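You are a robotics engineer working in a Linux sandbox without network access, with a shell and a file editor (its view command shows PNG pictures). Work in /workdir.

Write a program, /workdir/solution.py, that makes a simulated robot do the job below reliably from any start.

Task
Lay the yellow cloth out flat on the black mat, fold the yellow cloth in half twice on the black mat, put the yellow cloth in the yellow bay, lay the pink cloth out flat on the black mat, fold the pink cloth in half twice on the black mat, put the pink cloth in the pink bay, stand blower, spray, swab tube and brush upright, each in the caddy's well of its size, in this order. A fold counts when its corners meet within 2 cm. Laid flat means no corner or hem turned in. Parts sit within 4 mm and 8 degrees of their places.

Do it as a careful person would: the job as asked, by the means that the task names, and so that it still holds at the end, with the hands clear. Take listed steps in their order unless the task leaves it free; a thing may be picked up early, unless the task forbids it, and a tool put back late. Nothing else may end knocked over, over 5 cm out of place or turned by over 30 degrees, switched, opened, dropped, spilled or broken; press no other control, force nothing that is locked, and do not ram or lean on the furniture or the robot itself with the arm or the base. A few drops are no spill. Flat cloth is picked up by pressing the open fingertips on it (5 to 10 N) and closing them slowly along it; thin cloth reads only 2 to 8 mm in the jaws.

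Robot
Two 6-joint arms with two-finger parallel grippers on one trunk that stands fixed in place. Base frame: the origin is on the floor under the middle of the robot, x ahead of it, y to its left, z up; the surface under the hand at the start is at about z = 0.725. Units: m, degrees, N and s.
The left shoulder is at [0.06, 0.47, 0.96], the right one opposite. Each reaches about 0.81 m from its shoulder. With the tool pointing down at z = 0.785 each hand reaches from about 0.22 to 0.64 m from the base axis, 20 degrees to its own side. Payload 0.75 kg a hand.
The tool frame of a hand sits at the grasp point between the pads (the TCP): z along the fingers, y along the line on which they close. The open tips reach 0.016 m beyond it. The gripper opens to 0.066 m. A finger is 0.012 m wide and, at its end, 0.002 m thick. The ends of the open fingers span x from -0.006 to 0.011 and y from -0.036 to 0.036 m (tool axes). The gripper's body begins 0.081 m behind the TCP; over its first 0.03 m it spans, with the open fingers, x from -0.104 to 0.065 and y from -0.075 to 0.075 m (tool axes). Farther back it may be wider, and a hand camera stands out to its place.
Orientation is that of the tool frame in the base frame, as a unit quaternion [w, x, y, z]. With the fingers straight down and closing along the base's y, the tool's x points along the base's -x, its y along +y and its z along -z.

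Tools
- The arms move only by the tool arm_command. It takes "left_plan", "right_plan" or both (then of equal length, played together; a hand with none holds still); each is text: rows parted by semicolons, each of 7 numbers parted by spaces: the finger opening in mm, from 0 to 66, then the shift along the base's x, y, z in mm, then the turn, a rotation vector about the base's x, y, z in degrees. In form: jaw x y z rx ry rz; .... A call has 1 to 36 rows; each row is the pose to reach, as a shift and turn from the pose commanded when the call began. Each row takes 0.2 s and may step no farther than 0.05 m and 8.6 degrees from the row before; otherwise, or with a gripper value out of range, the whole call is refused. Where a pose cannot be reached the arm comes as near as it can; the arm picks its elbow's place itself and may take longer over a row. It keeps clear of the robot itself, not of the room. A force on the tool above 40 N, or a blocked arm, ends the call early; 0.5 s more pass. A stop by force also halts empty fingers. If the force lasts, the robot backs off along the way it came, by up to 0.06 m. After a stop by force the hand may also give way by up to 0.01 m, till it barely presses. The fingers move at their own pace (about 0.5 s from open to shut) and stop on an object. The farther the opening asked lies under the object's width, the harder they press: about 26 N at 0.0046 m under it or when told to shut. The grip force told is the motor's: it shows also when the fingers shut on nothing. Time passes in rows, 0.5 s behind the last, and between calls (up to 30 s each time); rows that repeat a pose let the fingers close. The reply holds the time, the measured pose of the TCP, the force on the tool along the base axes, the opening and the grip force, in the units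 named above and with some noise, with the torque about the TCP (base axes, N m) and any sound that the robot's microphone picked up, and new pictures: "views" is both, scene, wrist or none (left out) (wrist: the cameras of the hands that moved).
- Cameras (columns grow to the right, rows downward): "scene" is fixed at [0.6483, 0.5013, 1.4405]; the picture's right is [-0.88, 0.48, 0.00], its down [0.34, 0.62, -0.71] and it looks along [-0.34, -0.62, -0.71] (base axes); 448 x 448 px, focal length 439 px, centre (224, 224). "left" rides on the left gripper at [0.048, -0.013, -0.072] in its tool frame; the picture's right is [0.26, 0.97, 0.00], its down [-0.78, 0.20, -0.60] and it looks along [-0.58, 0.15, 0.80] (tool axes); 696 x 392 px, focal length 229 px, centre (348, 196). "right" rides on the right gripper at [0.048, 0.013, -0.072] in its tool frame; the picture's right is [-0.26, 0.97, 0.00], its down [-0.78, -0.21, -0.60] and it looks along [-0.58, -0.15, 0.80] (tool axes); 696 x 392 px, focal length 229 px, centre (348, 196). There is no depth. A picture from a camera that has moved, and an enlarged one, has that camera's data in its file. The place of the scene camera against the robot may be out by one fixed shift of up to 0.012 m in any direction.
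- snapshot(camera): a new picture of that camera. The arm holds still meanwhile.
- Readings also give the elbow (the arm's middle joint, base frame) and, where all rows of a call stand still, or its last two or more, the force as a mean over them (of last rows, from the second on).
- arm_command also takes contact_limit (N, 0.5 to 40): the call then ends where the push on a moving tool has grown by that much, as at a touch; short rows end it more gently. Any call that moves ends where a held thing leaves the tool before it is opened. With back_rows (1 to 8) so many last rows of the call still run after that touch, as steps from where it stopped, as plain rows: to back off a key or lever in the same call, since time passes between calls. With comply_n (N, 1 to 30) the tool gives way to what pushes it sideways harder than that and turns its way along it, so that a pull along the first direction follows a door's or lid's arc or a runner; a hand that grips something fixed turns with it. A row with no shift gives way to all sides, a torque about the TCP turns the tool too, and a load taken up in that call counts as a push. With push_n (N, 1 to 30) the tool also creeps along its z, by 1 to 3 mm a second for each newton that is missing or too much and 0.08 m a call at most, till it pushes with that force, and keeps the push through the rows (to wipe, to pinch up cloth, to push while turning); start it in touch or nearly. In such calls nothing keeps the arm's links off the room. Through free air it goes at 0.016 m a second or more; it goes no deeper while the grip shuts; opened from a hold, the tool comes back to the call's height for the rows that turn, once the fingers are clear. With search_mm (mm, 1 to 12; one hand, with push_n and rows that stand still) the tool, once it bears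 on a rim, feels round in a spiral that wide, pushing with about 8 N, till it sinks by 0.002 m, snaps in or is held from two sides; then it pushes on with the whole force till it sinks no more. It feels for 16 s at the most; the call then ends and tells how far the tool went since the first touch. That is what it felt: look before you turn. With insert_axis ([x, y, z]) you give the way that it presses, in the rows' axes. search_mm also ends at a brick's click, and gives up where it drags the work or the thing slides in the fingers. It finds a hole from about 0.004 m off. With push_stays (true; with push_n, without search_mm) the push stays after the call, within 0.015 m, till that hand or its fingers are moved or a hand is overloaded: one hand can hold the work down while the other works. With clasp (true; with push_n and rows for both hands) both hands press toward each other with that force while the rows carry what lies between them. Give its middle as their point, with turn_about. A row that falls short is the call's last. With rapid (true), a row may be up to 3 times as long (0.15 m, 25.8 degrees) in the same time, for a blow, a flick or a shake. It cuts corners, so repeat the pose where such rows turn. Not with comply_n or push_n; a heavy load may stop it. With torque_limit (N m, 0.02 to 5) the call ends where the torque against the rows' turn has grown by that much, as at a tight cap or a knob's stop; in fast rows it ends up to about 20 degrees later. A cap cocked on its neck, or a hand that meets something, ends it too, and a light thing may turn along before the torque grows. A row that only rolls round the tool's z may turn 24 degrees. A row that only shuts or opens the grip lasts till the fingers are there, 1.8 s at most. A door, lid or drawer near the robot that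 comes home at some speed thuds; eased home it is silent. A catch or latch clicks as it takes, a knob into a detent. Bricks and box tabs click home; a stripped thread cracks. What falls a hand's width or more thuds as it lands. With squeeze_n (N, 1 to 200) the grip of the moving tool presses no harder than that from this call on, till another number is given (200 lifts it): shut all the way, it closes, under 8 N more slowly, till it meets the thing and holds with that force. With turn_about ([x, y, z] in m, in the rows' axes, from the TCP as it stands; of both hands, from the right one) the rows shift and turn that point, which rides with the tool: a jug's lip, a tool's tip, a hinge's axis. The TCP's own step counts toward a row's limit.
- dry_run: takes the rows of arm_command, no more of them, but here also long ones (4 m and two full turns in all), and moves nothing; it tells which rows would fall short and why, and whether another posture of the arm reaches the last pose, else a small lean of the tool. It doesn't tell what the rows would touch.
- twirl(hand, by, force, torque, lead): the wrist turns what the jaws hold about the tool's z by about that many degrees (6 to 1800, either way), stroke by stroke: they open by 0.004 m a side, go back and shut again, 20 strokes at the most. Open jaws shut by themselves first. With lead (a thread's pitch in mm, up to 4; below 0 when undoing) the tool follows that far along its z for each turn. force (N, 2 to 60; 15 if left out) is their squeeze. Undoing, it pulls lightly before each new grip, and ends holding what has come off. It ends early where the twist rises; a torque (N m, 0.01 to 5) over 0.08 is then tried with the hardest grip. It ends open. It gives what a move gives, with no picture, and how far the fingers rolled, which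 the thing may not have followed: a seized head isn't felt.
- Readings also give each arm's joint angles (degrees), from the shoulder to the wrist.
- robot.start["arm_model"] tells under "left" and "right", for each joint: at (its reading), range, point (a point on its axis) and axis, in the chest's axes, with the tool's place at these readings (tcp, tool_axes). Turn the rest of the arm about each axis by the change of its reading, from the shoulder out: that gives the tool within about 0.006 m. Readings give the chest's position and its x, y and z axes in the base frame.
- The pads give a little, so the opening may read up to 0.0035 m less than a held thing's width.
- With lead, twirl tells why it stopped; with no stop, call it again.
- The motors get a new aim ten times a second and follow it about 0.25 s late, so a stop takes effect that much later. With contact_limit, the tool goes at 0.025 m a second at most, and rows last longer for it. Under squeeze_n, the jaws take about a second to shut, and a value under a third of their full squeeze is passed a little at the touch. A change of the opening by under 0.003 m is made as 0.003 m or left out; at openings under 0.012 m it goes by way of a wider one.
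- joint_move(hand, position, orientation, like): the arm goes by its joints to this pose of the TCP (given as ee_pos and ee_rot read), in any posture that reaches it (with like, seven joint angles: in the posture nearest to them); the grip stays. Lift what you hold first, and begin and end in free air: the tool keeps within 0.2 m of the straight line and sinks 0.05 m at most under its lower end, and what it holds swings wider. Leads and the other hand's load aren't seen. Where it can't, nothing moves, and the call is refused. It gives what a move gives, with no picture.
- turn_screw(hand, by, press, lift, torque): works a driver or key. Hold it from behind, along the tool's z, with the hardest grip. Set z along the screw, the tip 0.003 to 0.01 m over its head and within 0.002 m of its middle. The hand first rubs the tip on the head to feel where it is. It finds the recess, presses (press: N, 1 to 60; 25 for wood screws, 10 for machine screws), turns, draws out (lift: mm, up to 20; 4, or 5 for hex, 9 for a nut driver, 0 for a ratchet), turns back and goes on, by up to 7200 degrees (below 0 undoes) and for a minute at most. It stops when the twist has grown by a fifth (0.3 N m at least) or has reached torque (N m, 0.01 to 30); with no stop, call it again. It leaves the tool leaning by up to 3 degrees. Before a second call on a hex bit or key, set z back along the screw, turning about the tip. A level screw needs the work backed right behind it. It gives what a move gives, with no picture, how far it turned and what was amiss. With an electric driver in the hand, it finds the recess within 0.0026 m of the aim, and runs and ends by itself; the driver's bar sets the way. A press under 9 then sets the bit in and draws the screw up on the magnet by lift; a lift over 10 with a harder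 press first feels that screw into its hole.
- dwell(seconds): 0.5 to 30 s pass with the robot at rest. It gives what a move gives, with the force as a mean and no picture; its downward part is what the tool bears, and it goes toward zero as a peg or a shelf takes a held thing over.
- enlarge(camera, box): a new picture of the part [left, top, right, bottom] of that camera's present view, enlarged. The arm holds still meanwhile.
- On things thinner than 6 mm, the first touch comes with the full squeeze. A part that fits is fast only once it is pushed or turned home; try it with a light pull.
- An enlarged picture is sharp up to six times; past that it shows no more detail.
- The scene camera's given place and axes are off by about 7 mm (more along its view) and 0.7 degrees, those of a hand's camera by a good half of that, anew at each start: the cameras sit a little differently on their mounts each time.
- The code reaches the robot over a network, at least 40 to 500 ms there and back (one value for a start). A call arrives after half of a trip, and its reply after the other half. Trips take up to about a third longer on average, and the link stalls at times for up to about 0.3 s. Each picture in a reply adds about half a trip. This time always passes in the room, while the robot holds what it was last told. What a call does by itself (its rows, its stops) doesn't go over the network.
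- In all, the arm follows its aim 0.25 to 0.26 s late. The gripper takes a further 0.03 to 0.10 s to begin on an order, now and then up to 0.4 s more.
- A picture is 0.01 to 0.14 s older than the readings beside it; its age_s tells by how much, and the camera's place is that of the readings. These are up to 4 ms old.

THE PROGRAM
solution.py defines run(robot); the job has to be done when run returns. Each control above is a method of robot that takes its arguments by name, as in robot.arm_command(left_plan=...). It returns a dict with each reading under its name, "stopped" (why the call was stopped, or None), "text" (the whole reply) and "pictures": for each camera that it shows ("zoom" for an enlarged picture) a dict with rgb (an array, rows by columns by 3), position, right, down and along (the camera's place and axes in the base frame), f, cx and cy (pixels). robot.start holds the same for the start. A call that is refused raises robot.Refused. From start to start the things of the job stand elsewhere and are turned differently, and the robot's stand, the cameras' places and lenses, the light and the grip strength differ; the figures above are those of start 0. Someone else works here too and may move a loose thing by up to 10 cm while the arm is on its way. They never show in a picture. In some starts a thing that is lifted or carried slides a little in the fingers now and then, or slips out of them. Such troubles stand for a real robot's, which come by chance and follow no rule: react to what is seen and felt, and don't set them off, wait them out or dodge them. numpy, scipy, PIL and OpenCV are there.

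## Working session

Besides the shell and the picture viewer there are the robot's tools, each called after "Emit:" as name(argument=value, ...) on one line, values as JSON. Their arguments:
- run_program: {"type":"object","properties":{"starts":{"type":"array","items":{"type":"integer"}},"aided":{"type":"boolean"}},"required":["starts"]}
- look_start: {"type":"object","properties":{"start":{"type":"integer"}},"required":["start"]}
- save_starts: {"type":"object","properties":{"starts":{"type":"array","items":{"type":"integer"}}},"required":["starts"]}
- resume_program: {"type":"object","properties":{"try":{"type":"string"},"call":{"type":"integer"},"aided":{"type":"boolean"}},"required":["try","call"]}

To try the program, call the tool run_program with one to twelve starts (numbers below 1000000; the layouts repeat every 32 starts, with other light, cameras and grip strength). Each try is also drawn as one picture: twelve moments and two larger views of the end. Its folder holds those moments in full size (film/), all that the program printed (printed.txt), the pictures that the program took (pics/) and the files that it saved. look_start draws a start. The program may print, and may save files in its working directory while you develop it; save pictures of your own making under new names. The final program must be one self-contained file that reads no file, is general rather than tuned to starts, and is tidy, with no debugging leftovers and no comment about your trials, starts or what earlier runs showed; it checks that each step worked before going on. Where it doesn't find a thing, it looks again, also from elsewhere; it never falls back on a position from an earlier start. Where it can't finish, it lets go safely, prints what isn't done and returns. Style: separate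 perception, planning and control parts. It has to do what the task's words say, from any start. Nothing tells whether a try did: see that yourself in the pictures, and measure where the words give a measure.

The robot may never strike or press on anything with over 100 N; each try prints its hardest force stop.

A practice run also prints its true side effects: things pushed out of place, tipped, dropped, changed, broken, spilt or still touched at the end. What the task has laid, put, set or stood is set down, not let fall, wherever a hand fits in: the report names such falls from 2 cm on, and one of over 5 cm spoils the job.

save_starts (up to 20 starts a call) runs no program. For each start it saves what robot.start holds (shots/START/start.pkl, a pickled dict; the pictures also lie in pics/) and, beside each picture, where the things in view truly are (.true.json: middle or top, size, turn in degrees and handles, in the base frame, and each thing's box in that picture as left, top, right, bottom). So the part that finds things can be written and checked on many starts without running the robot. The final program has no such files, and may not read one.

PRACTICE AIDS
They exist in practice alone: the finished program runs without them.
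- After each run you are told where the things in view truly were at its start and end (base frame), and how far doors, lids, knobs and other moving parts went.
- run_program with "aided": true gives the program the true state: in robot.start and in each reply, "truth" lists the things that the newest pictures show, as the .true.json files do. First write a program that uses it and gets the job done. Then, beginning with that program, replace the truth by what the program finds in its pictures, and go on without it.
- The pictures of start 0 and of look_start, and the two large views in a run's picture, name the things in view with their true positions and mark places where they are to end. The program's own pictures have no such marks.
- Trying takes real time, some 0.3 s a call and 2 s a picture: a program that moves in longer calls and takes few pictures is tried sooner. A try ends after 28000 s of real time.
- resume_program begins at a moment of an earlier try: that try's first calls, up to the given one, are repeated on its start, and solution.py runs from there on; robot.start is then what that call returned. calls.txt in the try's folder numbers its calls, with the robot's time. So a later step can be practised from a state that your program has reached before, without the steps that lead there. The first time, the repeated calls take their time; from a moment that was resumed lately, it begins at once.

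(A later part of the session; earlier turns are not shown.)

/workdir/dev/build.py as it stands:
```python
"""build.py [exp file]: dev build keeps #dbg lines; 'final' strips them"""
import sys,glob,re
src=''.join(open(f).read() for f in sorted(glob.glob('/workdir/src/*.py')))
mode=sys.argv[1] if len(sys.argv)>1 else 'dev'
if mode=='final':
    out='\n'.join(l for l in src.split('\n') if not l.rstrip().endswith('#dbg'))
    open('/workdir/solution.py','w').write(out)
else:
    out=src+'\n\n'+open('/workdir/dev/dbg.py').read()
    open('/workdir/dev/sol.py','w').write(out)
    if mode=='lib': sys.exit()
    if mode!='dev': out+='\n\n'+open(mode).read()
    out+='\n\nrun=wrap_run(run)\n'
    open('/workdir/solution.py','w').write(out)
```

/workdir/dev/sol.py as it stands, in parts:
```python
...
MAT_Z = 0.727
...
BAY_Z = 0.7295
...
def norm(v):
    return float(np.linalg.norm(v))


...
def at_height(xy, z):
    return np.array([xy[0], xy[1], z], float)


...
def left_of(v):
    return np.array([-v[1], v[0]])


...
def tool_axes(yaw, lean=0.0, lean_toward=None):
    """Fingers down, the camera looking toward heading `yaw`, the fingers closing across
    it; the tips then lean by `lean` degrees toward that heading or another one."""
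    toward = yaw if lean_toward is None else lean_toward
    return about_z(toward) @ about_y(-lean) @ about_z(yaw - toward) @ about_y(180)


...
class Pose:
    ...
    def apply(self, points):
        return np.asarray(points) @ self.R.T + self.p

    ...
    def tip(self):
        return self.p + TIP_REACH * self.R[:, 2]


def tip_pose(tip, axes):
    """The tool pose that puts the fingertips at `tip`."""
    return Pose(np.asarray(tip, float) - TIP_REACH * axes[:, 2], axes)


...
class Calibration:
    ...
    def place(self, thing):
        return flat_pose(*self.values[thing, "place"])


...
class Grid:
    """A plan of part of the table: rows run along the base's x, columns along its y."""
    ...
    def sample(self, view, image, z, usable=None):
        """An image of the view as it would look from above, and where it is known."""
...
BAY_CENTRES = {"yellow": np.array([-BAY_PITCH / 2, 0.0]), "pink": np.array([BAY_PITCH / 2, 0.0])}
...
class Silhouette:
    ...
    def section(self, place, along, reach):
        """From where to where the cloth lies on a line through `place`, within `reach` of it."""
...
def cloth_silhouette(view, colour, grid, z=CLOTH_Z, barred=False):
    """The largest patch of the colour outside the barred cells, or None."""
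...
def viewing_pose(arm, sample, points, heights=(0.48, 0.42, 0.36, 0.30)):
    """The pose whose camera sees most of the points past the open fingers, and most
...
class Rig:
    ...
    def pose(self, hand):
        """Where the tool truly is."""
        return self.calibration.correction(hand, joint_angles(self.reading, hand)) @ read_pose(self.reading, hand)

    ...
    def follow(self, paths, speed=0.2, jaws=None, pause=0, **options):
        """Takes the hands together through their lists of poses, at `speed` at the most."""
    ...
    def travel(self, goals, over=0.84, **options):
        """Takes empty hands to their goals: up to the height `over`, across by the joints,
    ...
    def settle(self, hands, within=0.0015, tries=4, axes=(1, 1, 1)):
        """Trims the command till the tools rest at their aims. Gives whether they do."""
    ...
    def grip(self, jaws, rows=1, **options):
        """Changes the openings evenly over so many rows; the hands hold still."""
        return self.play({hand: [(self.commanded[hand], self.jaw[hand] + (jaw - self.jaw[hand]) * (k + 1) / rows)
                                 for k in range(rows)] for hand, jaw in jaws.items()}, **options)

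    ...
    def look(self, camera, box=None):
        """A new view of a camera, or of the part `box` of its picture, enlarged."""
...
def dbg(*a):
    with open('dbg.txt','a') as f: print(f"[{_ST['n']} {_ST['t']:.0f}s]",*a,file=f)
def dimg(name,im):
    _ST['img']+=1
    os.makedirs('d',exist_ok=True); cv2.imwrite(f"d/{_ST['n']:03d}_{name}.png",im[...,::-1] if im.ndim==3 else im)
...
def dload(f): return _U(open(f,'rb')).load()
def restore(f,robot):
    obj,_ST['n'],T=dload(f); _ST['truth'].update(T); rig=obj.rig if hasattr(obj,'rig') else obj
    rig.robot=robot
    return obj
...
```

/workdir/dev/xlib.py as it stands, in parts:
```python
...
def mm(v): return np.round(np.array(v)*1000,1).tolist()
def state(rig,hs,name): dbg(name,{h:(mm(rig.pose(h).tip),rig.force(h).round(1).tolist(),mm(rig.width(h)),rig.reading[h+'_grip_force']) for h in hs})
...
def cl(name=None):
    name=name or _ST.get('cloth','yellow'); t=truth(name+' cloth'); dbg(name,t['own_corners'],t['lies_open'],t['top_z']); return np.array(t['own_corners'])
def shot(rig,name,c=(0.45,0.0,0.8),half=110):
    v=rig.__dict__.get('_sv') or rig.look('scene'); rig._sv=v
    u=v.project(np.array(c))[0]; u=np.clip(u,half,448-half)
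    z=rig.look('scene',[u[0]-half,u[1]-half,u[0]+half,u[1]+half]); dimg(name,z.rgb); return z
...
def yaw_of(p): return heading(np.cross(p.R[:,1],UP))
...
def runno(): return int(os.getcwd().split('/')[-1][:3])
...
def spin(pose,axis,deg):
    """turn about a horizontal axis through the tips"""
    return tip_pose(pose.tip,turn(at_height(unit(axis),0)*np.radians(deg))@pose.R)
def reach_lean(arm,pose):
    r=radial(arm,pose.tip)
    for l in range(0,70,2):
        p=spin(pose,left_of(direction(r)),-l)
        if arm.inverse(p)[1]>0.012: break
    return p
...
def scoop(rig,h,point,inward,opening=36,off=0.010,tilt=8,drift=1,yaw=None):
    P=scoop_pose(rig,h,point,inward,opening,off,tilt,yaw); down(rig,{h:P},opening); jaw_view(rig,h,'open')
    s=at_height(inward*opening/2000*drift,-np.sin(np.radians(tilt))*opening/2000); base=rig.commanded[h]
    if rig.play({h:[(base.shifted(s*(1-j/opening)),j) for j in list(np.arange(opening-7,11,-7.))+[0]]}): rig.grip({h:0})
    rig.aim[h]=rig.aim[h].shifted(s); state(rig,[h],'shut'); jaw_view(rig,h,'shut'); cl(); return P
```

```bash
cd /workdir; for f in x10 x12 x18 x19 rows runs crop m lg; do echo "## $f"; cat dev/$f.py; done; ls runs | tail -30; ls shots/0 shots/0/pics
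```

```text
## x10
exec(open('/workdir/dev/xlib.py').read())
def run(robot):
    V=variant(); colour='yellow' if V%2==0 else 'pink'; _ST['cloth']=colour; twist=[0,180,90][(V//2)%3]; dbg('VARIANT',colour,twist)
    rig=begin(robot); mat=rig.calibration.values['mat','place'][:2]
    S=see(rig,mat+([0.03,0.24] if colour=='yellow' else [-0.03,0.36]),'left','init')
    O=cloth_silhouette(S.view,'pink' if colour=='yellow' else 'yellow',S.grid)
    C=[]
    for c in S.corners:
        g=corner_grip(rig,'left',S,c.point,unit(unit(S.centre-c.point)+c.inward))
        if g and np.linalg.norm(O.rim-g[1].tip[:2],axis=1).min()>0.045: C.append((norm(c.point-S.centre)-0.002*g[0],c,g[1]))
    _,c,p=max(C,key=lambda e:e[0]); draw(S,S.view,'init',[tips(p,45)])
    end=(0.44,0.10) if colour=='yellow' else (0.33,0.03)
    start=(0.37,-0.13) if colour=='yellow' else (0.33,-0.13)
    if colour=='pink':
        end=(0.50,-0.02); start=(0.31,-0.10)
    if not one_hand(rig,'left',p,c.inward,start,end,0.35): return
    S=see(rig,(np.array(start)+end)/2,'right','comet'); checkpoint(rig)
    c=max(S.corners,key=lambda c:norm(c.point-end)); g=corner_grip(rig,'right',S,c.point,c.inward); draw(S,S.view,'comet',[tips(g[1],45)])
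    start=(0.35,0.09); end=(0.46,-0.21)
    if not one_hand(rig,'right',g[1],c.inward,start,end,0.36,twist): return
    S=see(rig,(0.41,-0.07),'right','kite',cover=0.17); checkpoint(rig)
    C=min(S.corners,key=lambda c:norm(c.point-end)); T=max(S.corners,key=lambda c:norm(c.point-end))
    ax=unit(T.point-C.point); far=-left_of(ax); rel=S.rim-C.point; ok=(np.linalg.norm(rel,axis=1)>0.22)&(np.linalg.norm(rel,axis=1)<0.28)
    Vp=S.rim[np.where(ok,rel@far,-1).argmax()]
    G=edge_grips(rig,S,C.point,Vp,least=12); draw(S,S.view,'kite',[tips(p,45) for p in G[0].values()] if G else [])
    if not G or not spread(rig,*G,(0.30,-0.02),(0.56,-0.02)): return
    S=see(rig,(0.43,-0.02),'right','half'); checkpoint(rig)
    cs=S.corners; pairs=[(a,b) for a in cs for b in cs if a is not b and left_of(b.point-a.point)@(S.centre-a.point)>0 and left_of(unit(b.point-a.point))[0]>0.6]
    a,b=min(pairs,key=lambda e:abs(norm(e[0].point-e[1].point)-0.245)+0.0005*(abs(e[0].angle-90)+abs(e[1].angle-90)))
    G=edge_grips(rig,S,a.point,b.point,least=12); draw(S,S.view,'half',[tips(p,45) for p in G[0].values()] if G else [])
    if not G or not spread(rig,*G,(0.58,mat[1]+0.06),(mat[0]-0.12,mat[1]+0.03)): return
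    S=see(rig,mat+[-0.01,0.03],'right','flat'); draw(S,S.view,'flat'); checkpoint(rig)
## x12
exec(open('/workdir/dev/xlib.py').read())
def cycle(rig,near,kind,opening,m,rel):
    dbg('CYCLE',near,kind,opening,m,rel)
    G=edge_pinch(rig,*side(rig,near),kind,opening,m,least=12 if kind=='hem' else 0)
    if not G: return
    down(rig,G[0],opening); close(rig,HANDS,opening,G[1])
    if not lift_check(rig,HANDS): let_go(rig,HANDS,45)
    else:
        p=Pair(rig,lean=12 if kind=='hem' else 0); xs,xe=(0.60,0.32) if near else (0.28,0.56)
        p.to(4,x=(xs+0.45)/2,y=-0.04,z=0.99,hd=90); tauten(rig,p)
        p.to(2,x=xs,z=0.975,gap=p.now[4]-0.006,pause=3); cl()
        p.to(8,x=xe,y=-0.05,z=MAT_Z+0.012,speed=0.15,pause=1); cl(); state(rig,HANDS,'laid')
        if rel=='air': let_go(rig,HANDS,opening)
        if rel=='press':
            Q={}
            for h in HANDS:
                tip=at_height(rig.aim[h].tip,MAT_Z-0.002); P=pinching_poses(rig.kinematics[h],tip,yaw_of(rig.aim[h])+90); q=P[0][1]
                Q[h]=tip_pose(tip,tool_axes(yaw_of(q),12)) if kind=='hem' and P[0][0]<16 else q
            rig.follow(Q,speed=0.05,pause=1); rig.press(HANDS,5)
            rig.play({h:[(rig.commanded[h].shifted(-G[1][h]*j/opening),j) for j in np.linspace(0,opening,6)[2:]] for h in HANDS})
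            for h in HANDS: rig.aim[h]=rig.aim[h].shifted(-G[1][h])
            rig.follow({h:rig.aim[h].shifted(0.06*UP) for h in HANDS},speed=0.1)
    S=see(rig,(0.44,-0.05),'right','flat'); draw(S,S.view,'flat'); checkpoint(rig)
def run(robot):
    rig=restore('/workdir/runs/015_start200/ck/128.pkl',robot)
    plans=[[('diag',45,0.003,'air'),('diag',45,0.003,'press'),('diag',35,0.003,'air')],[('hem',36,-0.008,'air'),('hem',40,0.006,'press'),('par',40,0.0,'air')]][runno()%2]
    near=True
    for pl in plans: cycle(rig,near,*pl); near=not near
## x18
exec(open('/workdir/dev/xlib.py').read())
def fold2(rig,frac,apex,short,roll,sweep=0.035):
    h='right'; dbg('FOLD2',frac,apex,short,roll)
    c=tc(rig); o=np.argsort(c[:,1]); Rr,L=c[o[:2]].mean(0),c[o[2:]].mean(0); u=unit(L-Rr); n=-left_of(u)
    a=Rr-n*0.122*frac; b=L-n*0.122*frac
    P=scoop(rig,h,a-0.004*u,u); yaw=yaw_of(P); a=rig.pose(h).tip[:2]; b=b-u*short
    def go(W,**k): return rig.follow({h:[reach_lean(rig.kinematics[h],spin(tip_pose([x,y,z],tool_axes(yaw)),left_of(u),l)) for x,y,z,l in W]},**k)
    W=lambda s,z,l: [*(a+(b-a)*s),MAT_Z+z,l]
    go([W(0.08,apex*0.3,-8),W(0.25,apex*0.7,-4),W(0.5,apex,0)],speed=0.1); state(rig,[h],'up'); cl(); shot(rig,'mid',(0.43,-0.1,0.76),65)
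    go([W(0.75,apex*0.7,roll/2),W(0.92,apex*0.35,roll),W(1,0.018,roll)],speed=0.1,pause=1); rig.settle([h],0.003,2); state(rig,[h],'laid'); cl(); shot(rig,'laid',(0.43,-0.1,0.76),65)
    rig.grip({h:18},1); e=1+sweep/norm(b-a); go([W(e,0.02,roll),W(e+0.04,0.07,roll)],speed=0.08)
    S=see(rig,(a+3*b)/4,'right','fold2',half=0.12,cover=0.1); draw(S,S.view,'fold2'); shot(rig,'end',at_height(S.centre,0.74),45); checkpoint(rig)
def run(robot):
    k=runno()-35
    if k==0:
        rig=restore('/workdir/runs/017_start200/ck/192.pkl',robot); rig.adrift=set()
        (a,n),(b,_)=side(rig,True); (c,_),(d,_)=side(rig,False)
        L,Rr=(a+c)/2,(b+d)/2; u=unit(Rr-L)
        line_fold(rig,L+0.018*u,Rr-0.018*u,40,12,-90,(0.36,-0.12),25)
    else:
        import glob; rig=restore(sorted(glob.glob('/workdir/runs/035_start200/ck/*'))[0],robot)
    fold2(rig,*[(0.5,0.10,0.018,0),(0.35,0.06,0.018,0),(0.15,0.09,0.018,0)][k])
## x19
exec(open('/workdir/dev/xlib.py').read())
def carry(rig,colour,opening,high,short):
    h='right'; dbg('CARRY',colour,opening,high,short)
    z,g,T=dload('/workdir/runs/035_start200/d/231_fold2.pkl'); z.calibration=rig.calibration; S=cloth_silhouette(z,'yellow',g); u=np.array([0,1.])
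    a,b=S.section(S.centre,u,0.1); dbg(mm([a,b]))
    P=scoop(rig,h,S.centre+a*u,u,opening,0.008); yaw=yaw_of(P); a=rig.pose(h).tip[:2]
    bay=rig.calibration.place('caddy').apply(at_height(BAY_CENTRES[colour],0))[:2]
    def go(W,**k): return rig.follow({h:[reach_lean(rig.kinematics[h],spin(tip_pose([x,y,z],tool_axes(yaw)),left_of(u),l)) for x,y,z,l in W]},**k)
    go([[a[0],a[1]-0.02,MAT_Z+high/2,-8],[(a[0]+bay[0])/2,a[1]-0.07,MAT_Z+high,-8]],speed=0.08); state(rig,[h],'up'); cl(); shot(rig,'up',(0.42,-0.17,0.76),55)
    go([[bay[0],bay[1]+0.12,MAT_Z+high,-8],[bay[0],bay[1]+0.03,MAT_Z+high,-8]],speed=0.08); state(rig,[h],'wall'); cl(); shot(rig,'wall',at_height(bay+[0,0.05],0.76),45)
    e=bay[1]-0.061+short
    go([[bay[0],e+0.03,MAT_Z+0.05,-8],[bay[0],e,BAY_Z+0.02,-8]],speed=0.08,pause=1); rig.settle([h],0.003,2); state(rig,[h],'laid'); cl(); shot(rig,'laid',at_height(bay,0.76),45)
    rig.grip({h:22},1); go([[bay[0],e-0.015,BAY_Z+0.024,-8],[bay[0],e-0.03,BAY_Z+0.035,-4],[bay[0],e-0.03,BAY_Z+0.09,0]],speed=0.06)
    pts=np.array([at_height(bay+0.09*np.array([a,b]),MAT_Z) for a in (-1,0,1) for b in (-1,0,1)])
    rig.travel({h:viewing_pose(rig.kinematics[h],rig.samples[h],pts,(0.3,))},jaws={h:66},pause=2,over=0.9); v=rig.look(h); g=Grid(bay-0.11,bay+0.11,0.0007); dimg('bay',g.sample(v,v.rgb,0.735)[0]); cl()
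    shot(rig,'end',at_height(bay,0.74),35); checkpoint(rig)
def run(robot):
    rig=restore('/workdir/runs/035_start200/ck/232.pkl',robot)
    carry(rig,*[('yellow',44,0.075,0.012),('pink',44,0.14,0.012)][runno()%2])
## rows
"""rows.py height grep imgpat RUN... : one row of pictures per run"""
import cv2,glob,numpy as np,sys,re
H=int(sys.argv[1]); rows=[]
for n in sys.argv[4:]:
  for r in sorted(glob.glob(f'/workdir/runs/{n}*')):
    print('==',r.split('/')[-1])
    for l in open(r+'/dbg.txt'):
        if re.search(sys.argv[2]+'|STOP|SHORT|RECOVER|Error|REFUSED',l): print(l.rstrip()[:210].replace("'","").replace(', ',' '))
    ims=[]
    for f in sorted(glob.glob(r+'/d/*.png')):
        if not re.search(sys.argv[3],f.split('/')[-1]): continue
        im=cv2.imread(f); k=H/im.shape[0]; im=cv2.resize(im,None,fx=k,fy=k,interpolation=cv2.INTER_AREA)[:H-1]
        if im.shape[1]>1.3*H: c=im.shape[1]//2; im=im[:,c-int(H*.6):c+int(H*.6)].copy()
        cv2.putText(im,r.split('/')[-1].replace('_start','.')+' '+f.split('/')[-1][:-4],(2,11),0,0.4,(255,255,0),1); ims.append(im)
    if ims: rows.append(np.hstack(ims))
W=max(r.shape[1] for r in rows); lim=max(W,1800); out=[]; cur=None
for r in rows:
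    if cur is not None and cur.shape[1]+r.shape[1]<=lim: cur=np.hstack([cur,r])
    else:
        if cur is not None: out.append(cur)
        cur=r
out.append(cur); W=max(r.shape[1] for r in out)
cv2.imwrite('/workdir/view/a.png',np.vstack([np.pad(r,((0,0),(0,W-r.shape[1]),(0,0))) for r in out]))
## runs
"""runs.py NNN [grep] : dbg of all starts of a run + montage rows"""
import sys,glob,re,cv2,numpy as np,os
n=sys.argv[1]; pat=sys.argv[2] if len(sys.argv)>2 else '.'; ipat=sys.argv[3] if len(sys.argv)>3 else '.'; sc=float(sys.argv[4]) if len(sys.argv)>4 else 0.7
rows=[]
for r in sorted(glob.glob(f'/workdir/runs/{n}_*'),key=lambda r:int(r.split('start')[-1])):
    if len(sys.argv)>5 and r.split('start')[-1] not in sys.argv[5].split(','): continue
    print('==',os.path.basename(r))
    if os.path.exists(r+'/dbg.txt'):
        for l in open(r+'/dbg.txt'):
            if re.search(pat,l) and not re.search(r'\] (cwd|mat |caddy |left \d+ \[|right \d+ \[)|^(left_|right_|ri$|time)',l): print(l.rstrip()[:230].replace("'",""))
    ims=[]
    for f in sorted(glob.glob(r+'/d/*.png')):
        if not re.search(ipat,os.path.basename(f)): continue
        im=cv2.imread(f); k=440*sc/im.shape[0]; im=cv2.resize(im,None,fx=k,fy=k,interpolation=cv2.INTER_AREA)[:int(440*sc)-1]
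        cv2.putText(im,r.split('start')[-1]+' '+os.path.basename(f)[:-4],(2,11),0,0.4,(255,255,0),1); ims.append(im)
    if ims: rows.append(np.hstack(ims))
if rows:
    W=max(r.shape[1] for r in rows); lim=max(W,1900); out=[]; cur=None
    for r in rows:
        if cur is not None and cur.shape[1]+r.shape[1]<=lim: cur=np.hstack([cur,r])
        else:
            if cur is not None: out.append(cur)
            cur=r
    out.append(cur); W=max(r.shape[1] for r in out)
    cv2.imwrite('/workdir/view/a.png',np.vstack([np.pad(r,((0,0),(0,W-r.shape[1]),(0,0))) for r in out]))
## crop
"""crop.py scale cols pkl... : rectified crops around the cloth"""
import sys,glob; sys.path.insert(0,'/workdir/dev')
from sol import *
step=float(sys.argv[1]); cols=int(sys.argv[2]); ims=[]
for a in sys.argv[3:]:
  for f in sorted(glob.glob('/workdir/runs/'+a+'*.pkl')):
    z,g,T=dload(f)[:3]; best=None
    for col in ('yellow','pink'):
        S=cloth_silhouette(z,col,g)
        if S and (best is None or norm(S.centre-(g.low+g.high)/2)<norm(best.centre-(g.low+g.high)/2)): best=S
    G=Grid(best.centre-0.16,best.centre+0.16,step/1000); im,k=G.sample(z,z.rgb,CLOTH_Z); im=im.copy(); n=int(320/step)-1
    cv2.putText(im,f.split('/runs/')[1].replace('/d/',' ')[:-4],(2,12),0,0.45,(0,255,255),1); ims.append(im[:n,:n])
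while len(ims)%cols: ims.append(ims[0]*0)
cv2.imwrite('/workdir/view/a.png',np.vstack([np.hstack(ims[i:i+cols]) for i in range(0,len(ims),cols)])[...,::-1])
## m
import sys, numpy as np
from PIL import Image, ImageDraw
out=sys.argv[1]; cols=int(sys.argv[2]); scale=float(sys.argv[3]); fs=sys.argv[4:]
ims=[Image.open(f).convert('RGB') for f in fs]
ims=[i.resize((int(i.width*scale),int(i.height*scale)),Image.LANCZOS) for i in ims]
w=max(i.width for i in ims); h=max(i.height for i in ims)
M=Image.new('RGB',(w*cols,h*((len(ims)+cols-1)//cols)))
for k,(i,f) in enumerate(zip(ims,fs)):
    ImageDraw.Draw(i).text((3,3),f.split('/')[-1][:-4],fill=(0,255,255))
    M.paste(i,(k%cols*w,k//cols*h))
M.save(out)
## lg
import sys,pickle,glob,re,numpy as np
r=glob.glob(f'/workdir/runs/{sys.argv[1]}*')[0]; a,b=int(sys.argv[2]),int(sys.argv[3]); h=sys.argv[4] if len(sys.argv)>4 else None
for n,name,k,rep,t in pickle.load(open(r+'/log.pkl','rb')):
    if a<=n<=b:
        extra=[l for l in rep['text'].split('\n') if not re.match(r'(left_|right_|time|chest)',l)]
        print(n,name,rep.get('time'),{x:(v.count(';')+1 if 'plan' in x else v) for x,v in k.items()},' | '.join(extra)[:300])
        if h and h+'_ee_pos' in rep: print('    ',rep[h+'_ee_pos'],rep[h+'_joint angles'],rep[h+'_ft_force'],rep[h+'_width'],rep[h+'_grip_force'])
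013_start102
014_start200
014_start201
014_start202
014_start203
014_start204
014_start205
015_start200
016_start200
017_start200
018_start200
019_start200
020_start200
021_start200
022_start200
023_start200
024_start200
025_start200
026_start200
027_start200
028_start200
029_start200
030_start200
031_start200
032_start200
033_start200
034_start200
035_start200
036_start200
037_start200
shots/0:
pics
start.pkl

shots/0/pics:
000_left.json
000_left.png
000_left.true.json
000_right.json
000_right.png
000_right.true.json
000_scene.json
000_scene.png
000_scene.true.json
```

View /workdir/start0/pics/000_scene.png

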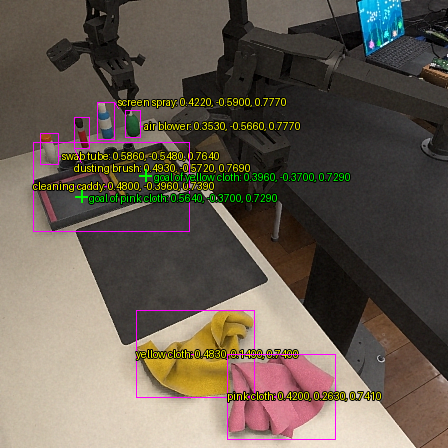

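View /workdir/start0/pics/000_left.png

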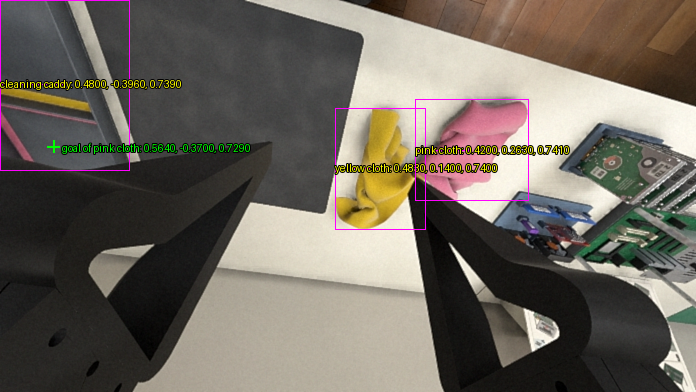

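```bash
cd /workdir; python3 dev/build.py lib; ls runs/014_start200/d runs/017_start200/d runs/016_start200/d | head -60; python3 dev/crop.py 0.8 4 '014_start20[01]/d/' '017_start200/d/'
```

```text
runs/014_start200/d:
043_init.pkl
043_init.png
055_comet.pkl
055_comet.png
067_kite.pkl
067_kite.png
078_hang2.png
083_half.pkl
083_half.png
092_hang2.png
097_flat.pkl
097_flat.png

runs/016_start200/d:
148_flat.pkl
148_flat.png
168_flat.pkl
168_flat.png

runs/017_start200/d:
150_flat.pkl
150_flat.png
173_flat.pkl
173_flat.png
192_flat.pkl
192_flat.png
```

View /workdir/view/a.png

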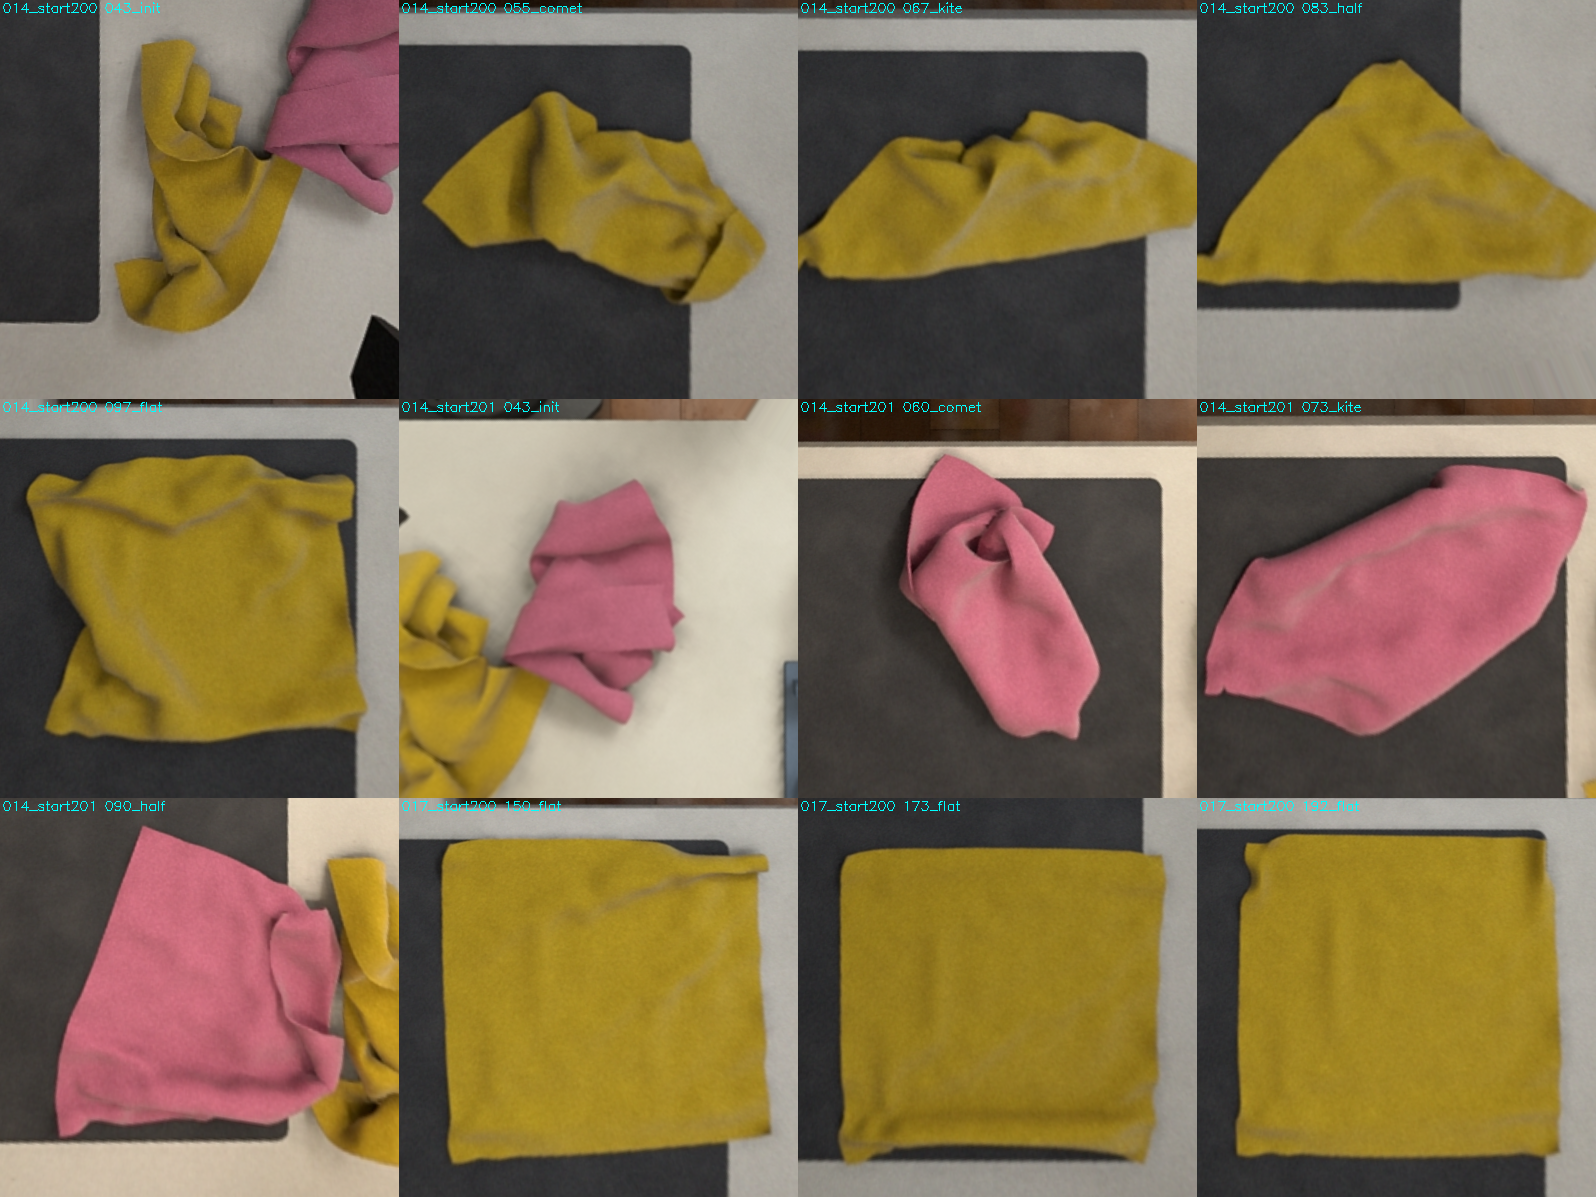

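```bash
cd /workdir; python3 dev/rows.py 260 'shut|lifted|pressed|no grip' 'init|comet|kite|half|flat' 014 | cut -c1-170
```

```text
== 014_start200
[47 66s] pressed {left: ([399.1 126.3 726.8] [-2.8 3.2 7.1] 44.4 0.1)}
[48 70s] shut {left: ([400.7 122.6 727.8] [-1.4 1.2 7.4] 3.0 32.9)}
[49 71s] lifted {left: ([398.1 125.9 759.6] [0.9 0.0 -1.3] 2.8 32.8)}
[59 93s] pressed {right: ([424.1 -124.0 731.5] [-1.3 -2.2 7.9] 44.8 1.1)}
[60 100s] shut {right: ([423.7 -122.0 731.0] [-1.7 -1.5 7.8] 3.2 5.5)}
[61 102s] lifted {right: ([422.1 -123.9 763.5] [1.8 0.8 -1.3] 2.8 4.3)}
[73 127s] pressed {left: ([431.6 22.7 731.4] [-2.2 3.5 7.2] 45.6 0.2) right: ([453.9 -201.8 730.7] [-5.3 -3.3 6.6] 45.6 2.3)}
[74 130s] shut {left: ([430.2 19.6 731.4] [-2.2 2.2 7.4] 2.8 31.9) right: ([456.9 -200.7 730.8] [-3.2 -1.4 3.8] 2.4 24.1)}
[75 132s] lifted {left: ([427.1 24.0 757.6] [0.4 0.1 -2.0] 2.8 31.4) right: ([455.0 -202.6 766.2] [-0.3 0.4 -2.2] 2.4 24.2)}
[88 156s] pressed {left: ([554.3 160.8 729.2] [-2.8 2.1 5.8] 44.8 0.4) right: ([439.0 16.3 734.1] [-4.6 -5.4 8.0] 45.0 0.1)}
[89 164s] shut {left: ([556.1 159.1 728.9] [-0.7 0.6 6.0] 2.0 27.9) right: ([441.7 16.8 734.1] [-2.0 -1.8 6.9] 2.6 5.5)}
[90 165s] lifted {left: ([552.7 160.6 756.8] [0.7 -0.5 -1.7] 2.0 27.7) right: ([438.3 11.4 758.8] [0.6 2.4 -1.1] 2.4 4.7)}
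== 014_start201
[52 74s] pressed {left: ([338.0 290.6 725.2] [-3.0 3.0 8.3] 44.6 0.0)}
[53 81s] shut {left: ([339.3 289.4 725.4] [-1.3 1.2 1.2] 2.2 4.2)}
[54 82s] lifted {left: ([341.6 287.7 765.8] [1.2 -0.5 -1.8] 2.2 4.3)}
[65 108s] pressed {right: ([295.8 -108.6 727.6] [-4.0 -5.3 7.1] 45.2 1.3)}
[66 115s] shut {right: ([293.4 -105.8 727.8] [-3.6 -2.5 6.1] 4.3 3.0)}
[67 116s] lifted {right: ([295.3 -107.2 764.1] [-0.3 0.9 -1.5] 2.3 28.1)}
[80 144s] pressed {left: ([455.5 -26.4 733.2] [-3.5 5.5 7.3] 44.8 0.7) right: ([464.8 -215.0 729.8] [-3.2 -1.6 6.7] 44.4 0.1)}
[81 151s] shut {left: ([453.3 -31.4 733.7] [-1.2 1.4 6.4] 6.8 7.5) right: ([466.0 -215.0 729.9] [-1.6 -0.9 4.0] 8.3 2.9)}
[82 153s] lifted {left: ([450.3 -28.5 761.9] [4.1 -5.1 -1.7] 2.2 28.2) right: ([464.9 -215.8 766.1] [0.3 0.7 -1.1] 1.8 15.0)}
[90 169s] no grip left [0.5374 0.0869]
== 014_start202
[48 69s] pressed {left: ([393.0 121.0 726.1] [-2.0 2.8 7.5] 44.8 0.0)}
[49 76s] shut {left: ([393.1 117.2 726.0] [-0.7 0.6 6.1] 4.2 9.1)}
[50 78s] lifted {left: ([391.2 119.1 761.1] [2.3 -2.4 -2.6] 4.2 9.4)}
[60 101s] pressed {right: ([396.6 -80.7 729.7] [-3.2 -3.0 6.7] 44.5 0.0)}
[61 103s] shut {right: ([400.7 -79.7 730.2] [-1.2 -0.9 5.3] 2.6 26.3)}
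[62 105s] lifted {right: ([398.2 -82.9 758.8] [1.3 2.5 -1.9] 2.6 26.2)}
[69 124s] STOP stopped in row 11 (right hand): the force on the tool passed its limit at 40 N (the readings are from after the stop); the commanded pose is now the measur
[73 129s] pressed {left: ([372.5 59.9 822.7] [-0.0 0.7 1.0] 45.1 0.1) right: ([497.1 -225.7 731.4] [0.8 -0.1 7.2] 44.8 0.0)}
[74 131s] shut {left: ([372.4 59.4 821.6] [-0.2 0.2 0.7] 0.0 20.1) right: ([496.6 -229.2 728.8] [0.5 -0.2 3.5] 0.0 18.1)}
[75 132s] lifted {left: ([372.1 59.7 858.2] [0.5 -0.1 -2.2] 0.0 20.0) right: ([491.1 -229.9 755.7] [2.1 0.7 -1.7] 0.0 18.4)}
== 014_start203
[49 69s] pressed {left: ([340.3 294.0 725.2] [-2.1 1.4 7.7] 44.4 0.0)}
[50 71s] shut {left: ([341.9 291.4 725.4] [-1.4 0.6 5.0] 2.6 23.2)}
[51 72s] lifted {left: ([340.7 292.5 764.1] [-0.5 -0.5 -1.8] 2.6 23.1)}
[62 98s] pressed {right: ([316.2 -96.2 726.3] [-2.5 -4.0 6.7] 44.4 0.2)}
[63 106s] shut {right: ([314.6 -90.9 726.8] [-1.0 -1.4 5.2] 7.0 4.4)}
[64 107s] lifted {right: ([312.9 -92.3 759.7] [0.0 0.2 -1.8] 5.9 2.4)}
[70 124s] no grip left [ 0.4197 -0.1808]
== 014_start204
[47 88s] pressed {left: ([400.6 128.1 726.3] [-3.0 2.8 6.0] 45.0 0.1)}
[48 91s] shut {left: ([403.0 126.9 726.6] [-2.0 1.3 5.0] 8.1 25.1)}
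[49 93s] lifted {left: ([401.2 130.9 758.7] [-0.4 0.3 -1.5] 7.7 25.0)}
[60 121s] pressed {right: ([329.6 -53.4 727.1] [-3.2 -3.8 6.7] 45.0 0.0)}
[61 123s] shut {right: ([330.2 -49.8 727.2] [-1.9 -1.6 6.1] 2.8 33.3)}
[62 125s] lifted {right: ([329.3 -52.8 759.5] [0.7 1.3 -2.4] 2.5 33.6)}
[73 158s] pressed {left: ([419.2 -42.9 731.7] [-3.1 5.6 6.3] 44.6 0.1) right: ([477.2 -233.3 730.7] [-0.9 -0.8 7.2] 45.0 0.3)}
[74 165s] shut {left: ([416.0 -47.1 731.7] [-1.9 2.2 5.1] 0.0 8.5) right: ([475.4 -233.0 730.5] [-3.1 -1.5 9.2] 0.0 25.4)}
[75 166s] lifted {left: ([414.3 -43.6 758.0] [1.5 -1.9 -1.6] 0.0 8.3) right: ([475.1 -233.6 763.3] [2.1 0.3 -1.7] 0.0 25.9)}
== 014_start205
[52 92s] pressed {left: ([290.2 296.4 726.8] [-1.5 2.0 9.5] 44.6 0.1)}
[53 95s] shut {left: ([290.5 294.8 727.1] [-0.6 0.2 7.1] 1.8 22.8)}
[54 97s] lifted {left: ([290.7 295.3 768.3] [0.6 0.0 -1.7] 1.8 22.4)}
[64 126s] pressed {right: ([300.4 -97.4 729.4] [0.8 -0.6 6.7] 44.6 0.0)}
[65 138s] shut {right: ([300.0 -96.8 729.6] [0.1 -0.1 4.3] 8.6 5.7)}
[66 140s] lifted {right: ([299.1 -98.8 769.0] [1.0 1.7 -0.8] 8.6 5.6)}
[79 174s] pressed {left: ([416.9 17.8 731.1] [-2.6 2.8 7.4] 45.4 0.1) right: ([473.6 -222.6 729.7] [-2.2 -0.4 5.9] 45.4 0.1)}
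[80 182s] shut {left: ([415.6 14.9 730.9] [-2.1 2.0 5.0] 2.2 26.9) right: ([473.7 -222.8 729.7] [-2.6 -1.0 5.3] 0.0 24.0)}
[81 183s] lifted {left: ([414.3 18.0 763.7] [2.5 -2.4 -1.1] 2.2 26.2) right: ([472.9 -223.7 764.3] [1.0 -0.4 -1.7] 0.0 23.6)}
```

View /workdir/view/a.png

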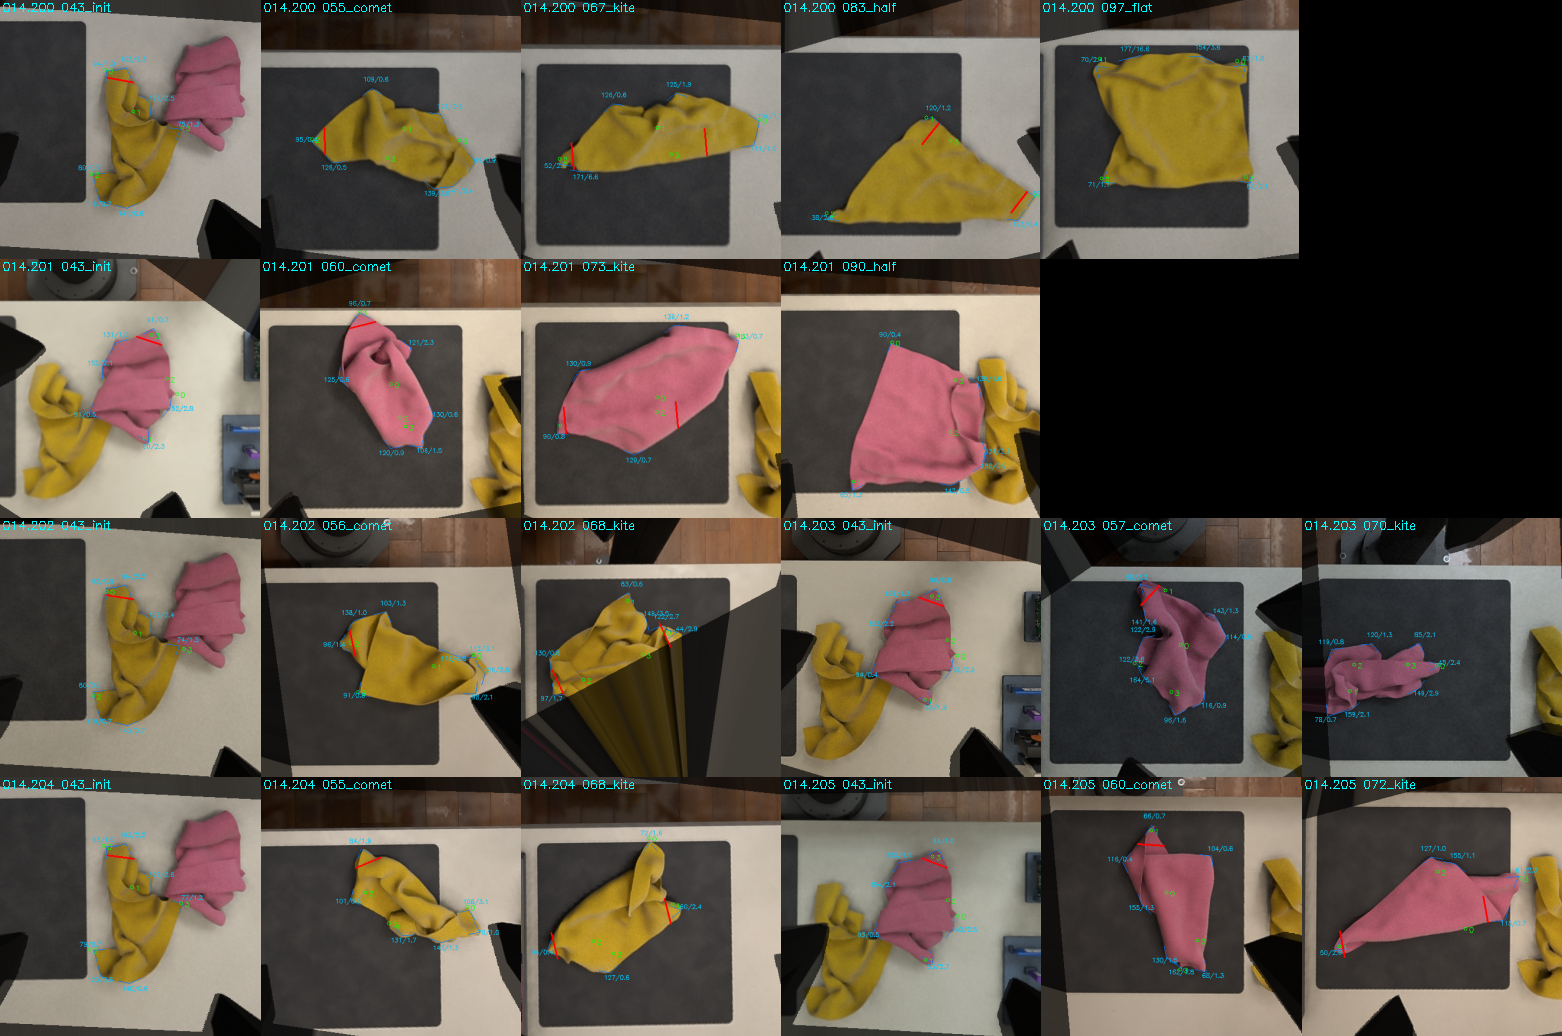

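```bash
cd /workdir; python3 -c "
import json
T=json.load(open('shots/0/pics/000_scene.true.json'))
T=T['things'] if isinstance(T,dict) else T
for t in T: print({k:v for k,v in t.items() if k!='box'})
" | cut -c1-600; ls runs/037_start200 runs/036_start200; grep -h 'taut' runs/01[67]*/dbg.txt; cat runs/036_start200/dbg.txt | cut -c1-220 | tail -22
```

```text
{'name': 'yellow cloth', 'centre': [0.483, 0.14, 0.74], 'corners': [[0.585, 0.089, 0.746], [0.572, 0.178, 0.756], [0.478, 0.23, 0.727], [0.381, 0.099, 0.726]], 'top_z': 0.776, 'own_corners': [[0.381, 0.099, 0.726], [0.451, 0.147, 0.726], [0.557, 0.076, 0.727], [0.478, 0.23, 0.727]], 'lies_open': 0.29}
{'name': 'black mat', 'top': [0.45, -0.1, 0.727], 'size': [0.326, 0.306], 'yaw': -90.0}
{'name': 'yellow bay', 'top': [0.396, -0.37, 0.729], 'size': [0.164, 0.164], 'yaw': -90.0}
{'name': 'pink cloth', 'centre': [0.42, 0.263, 0.741], 'corners': [[0.458, 0.194, 0.749], [0.509, 0.29, 0.745], [0.363, 0.324, 0.74], [0.335, 0.236, 0.728]], 'top_z': 0.764, 'own_corners': [[0.429, 0.337, 0.726], [0.504, 0.282, 0.726], [0.403, 0.32, 0.729], [0.329, 0.294, 0.726]], 'lies_open': 0.27}
{'name': 'pink bay', 'top': [0.564, -0.37, 0.729], 'size': [0.164, 0.164], 'yaw': -90.0}
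{'name': 'air blower', 'centre': [0.353, -0.566, 0.777], 'size': [0.038, 0.038, 0.104], 'yaw': 75.0, 'tilt': 0, 'foot_top_z': [0.725, 0.829]}
{'name': 'screen spray', 'centre': [0.422, -0.59, 0.777], 'size': [0.032, 0.032, 0.104], 'yaw': 162.0, 'tilt': 0, 'foot_top_z': [0.725, 0.829]}
{'name': 'swab tube', 'centre': [0.586, -0.548, 0.764], 'size': [0.026, 0.026, 0.078], 'yaw': 168.0, 'tilt': 0, 'foot_top_z': [0.725, 0.803]}
{'name': 'dusting brush', 'centre': [0.493, -0.572, 0.769], 'size': [0.021, 0.021, 0.088], 'yaw': -78.0, 'tilt': 0, 'foot_top_z': [0.725, 0.813]}
{'name': 'cleaning caddy', 'centre': [0.48, -0.396, 0.739], 'size': [0.223, 0.34, 0.028], 'yaw': -90.0, 'tilt': 0, 'foot_top_z': [0.725, 0.753]}
runs/036_start200:
calls.txt
ck
d
dbg.txt
film
film.png
log.pkl
pics
printed.txt
solution.py

runs/037_start200:
calls.txt
ck
d
dbg.txt
film
film.png
log.pkl
pics
printed.txt
solution.py
[142 239s] taut 5 222.1 188.4 16.5
[162 270s] taut 4 206.3 186.4 11.9
[144 241s] taut 5 260.0 237.3 11.3
[161 268s] taut 2 244.2 228.0 10.9
[186 307s] taut 5 231.0 211.2 12.1
[232 0s] CARRY yellow 44 0.075 0.012
[232 0s] [-65.0, 66.0]
[234 380s] hover {'right': ([412.4, -102.8, 751.4], [-0.7, 0.1, 1.4], 44.0, 0.1)}
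[241 388s] pressed {'right': ([416.4, -101.3, 733.3], [-4.9, -3.9, 7.3], 44.2, 0.9)}
[243 390s] shut {'right': ([425.0, -85.2, 732.5], [-3.3, -5.0, 7.4], 7.6, 21.4)}
[244 390s] yellow [[0.473, 0.014, 0.731], [0.473, 0.002, 0.744], [0.474, 0.012, 0.734], [0.471, 0.016, 0.735]] 0.24 0.748
[245 392s] up {'right': ([413.9, -151.1, 801.8], [2.8, 2.9, -2.1], 7.6, 21.8)}
[245 392s] yellow [[0.475, -0.075, 0.732], [0.472, -0.095, 0.745], [0.474, -0.087, 0.733], [0.471, -0.075, 0.739]] 0.2 0.816
[247 396s] wall {'right': ([399.9, -333.9, 808.5], [2.5, 1.2, -1.5], 7.6, 22.5)}
[247 396s] yellow [[0.459, -0.25, 0.728], [0.456, -0.264, 0.757], [0.456, -0.258, 0.737], [0.454, -0.244, 0.736]] 0.2 0.823
[251 400s] laid {'right': ([397.5, -417.7, 749.8], [1.1, -0.5, 0.1], 7.6, 21.9)}
[251 400s] yellow [[0.461, -0.306, 0.738], [0.457, -0.336, 0.746], [0.456, -0.318, 0.737], [0.455, -0.307, 0.746]] 0.26 0.765
[256 406s] yellow [[0.461, -0.306, 0.738], [0.457, -0.335, 0.746], [0.456, -0.318, 0.737], [0.455, -0.307, 0.745]] 0.28 0.753
[257 406s] real time 108 cpu 1
```

```bash
cd /workdir; cat > dev/x20.py <<'EOF'
exec(open('/workdir/dev/xlib.py').read())
def rel(c): c=np.array(c); return mm(c-c[0]), 'max %.0f'%(1000*max(norm(a-b) for a in c for b in c))
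def carry(rig,colour,opening,high,frac,roll):
    h='right'; dbg('CARRY',colour,opening,high,frac,roll)
    z,g,T=dload('/workdir/runs/035_start200/d/231_fold2.pkl'); z.calibration=rig.calibration; S=cloth_silhouette(z,'yellow',g); u=np.array([0,-1.])
    m=S.centre+[frac,0]; a,b=S.section(m,u,0.1); dbg(mm([a,b]))
    P=scoop(rig,h,m+a*u,u,opening,0.008); yaw=yaw_of(P); a=rig.pose(h).tip[:2]
    bay=rig.calibration.place('caddy').apply(at_height(BAY_CENTRES[colour],0))[:2]; X=bay[0]+frac
    def go(W,**k): return rig.follow({h:[reach_lean(rig.kinematics[h],spin(tip_pose([x,y,z],tool_axes(yaw)),left_of(u),l)) for x,y,z,l in W]},**k)
    def st(n): dbg(n,*rel(cl()))
    go([[a[0],a[1]-0.01,MAT_Z+high/2,-8],[a[0],a[1]-0.06,MAT_Z+high,-4]],speed=0.08); state(rig,[h],'up'); st('REL up'); shot(rig,'up',(0.42,-0.06,0.8),65)
    go([[X,bay[1]-0.06,MAT_Z+high,0]],speed=0.12,pause=2); st('REL over'); shot(rig,'over',at_height(bay+[0,-0.05],0.8),50)
    e=bay[1]+0.061-0.022
    go([[X,bay[1]-0.05,BAY_Z+0.115,0],[X,bay[1]-0.01,BAY_Z+0.075,-roll/2],[X,e-0.015,BAY_Z+0.04,-roll],[X,e,BAY_Z+0.02,-roll]],speed=0.06,pause=1); rig.settle([h],0.003,2); state(rig,[h],'laid'); st('REL laid'); shot(rig,'laid',at_height(bay,0.76),45)
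    rig.grip({h:22},1); go([[X,e+0.02,BAY_Z+0.022,-roll],[X,e+0.035,BAY_Z+0.04,-roll/2],[X,e+0.035,BAY_Z+0.09,0]],speed=0.06)
    pts=np.array([at_height(bay+0.09*np.array([a,b]),MAT_Z) for a in (-1,0,1) for b in (-1,0,1)])
    rig.travel({h:viewing_pose(rig.kinematics[h],rig.samples[h],pts,(0.3,))},jaws={h:66},pause=2,over=0.9); v=rig.look(h); g=Grid(bay-0.11,bay+0.11,0.0007); dimg('bay',g.sample(v,v.rgb,0.735)[0]); st('REL end')
    shot(rig,'end',at_height(bay,0.74),35)
def run(robot):
    rig=restore('/workdir/runs/035_start200/ck/232.pkl',robot)
    carry(rig,*[('yellow',40,0.16,0,8),('yellow',40,0.17,0.03,8),('pink',50,0.16,0.01,8)][(runno()-38)%3])
EOF
python3 dev/build.py dev/x20.py
```

```text
(no output)
```

Emit:
resume_program(try="035_start200", call=232, aided=true)

```text
start 200: the program ran to its end; ended at 406 s after 23 calls; force stops 0; side effects: none; picture: runs/038_start200/film.png
truly, at the start (base frame, m): yellow cloth middle [0.483, 0.14, 0.74], its own corners [[0.381, 0.099, 0.726], [0.451, 0.147, 0.726], [0.557, 0.076, 0.727], [0.478, 0.23, 0.727]], 29% lying open; black mat top [0.45, -0.1, 0.727], turned -90.0 degrees; yellow bay top [0.396, -0.37, 0.729], turned -90.0 degrees; pink cloth middle [0.42, 0.264, 0.741], its own corners [[0.429, 0.337, 0.726], [0.504, 0.282, 0.726], [0.403, 0.32, 0.729], [0.329, 0.294, 0.726]], 27% lying open; pink bay top [0.564, -0.37, 0.729], turned -90.0 degrees; air blower middle [0.302, -0.55, 0.777], turned -26.0 degrees; screen spray middle [0.397, -0.565, 0.777], turned 86.0 degrees; swab tube middle [0.486, -0.576, 0.764], turned -156.0 degrees; dusting brush middle [0.591, -0.569, 0.769], turned -117.0 degrees; cleaning caddy middle [0.48, -0.395, 0.739], turned -90.0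 degrees
truly, at the end (base frame, m): yellow cloth middle [0.39, -0.367, 0.737], its own corners [[0.419, -0.29, 0.737], [0.453, -0.319, 0.739], [0.443, -0.311, 0.73], [0.414, -0.293, 0.74]], 26% lying open; black mat top [0.45, -0.1, 0.727], turned -90.0 degrees; yellow bay top [0.396, -0.37, 0.729], turned -90.0 degrees; pink cloth middle [0.42, 0.263, 0.741], its own corners [[0.429, 0.337, 0.726], [0.506, 0.282, 0.726], [0.404, 0.322, 0.729], [0.329, 0.294, 0.726]], 27% lying open; pink bay top [0.564, -0.37, 0.729], turned -90.0 degrees; air blower middle [0.302, -0.55, 0.777], turned -26.0 degrees; screen spray middle [0.397, -0.565, 0.777], turned 86.0 degrees; swab tube middle [0.486, -0.576, 0.764], turned -156.0 degrees; dusting brush middle [0.591, -0.569, 0.769], turned -117.0 degrees; cleaning caddy middle [0.48, -0.395, 0.739], turned -90.0 degrees; array drive middle [0.365, 0.473, 0.783], turned -90.0 degrees; array drive middle [0.365, 0.501, 0.783], turned -90.0 degrees; array drive middle [0.365, 0.529, 0.783], turned -90.0 degrees; array drive middle [0.365, 0.557, 0.783], turned -90.0 degrees; memory module middle [0.484, 0.459, 0.748], turned -90.0 degrees; drive rack middle [0.365, 0.515, 0.74], turned -90.0 degrees
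```

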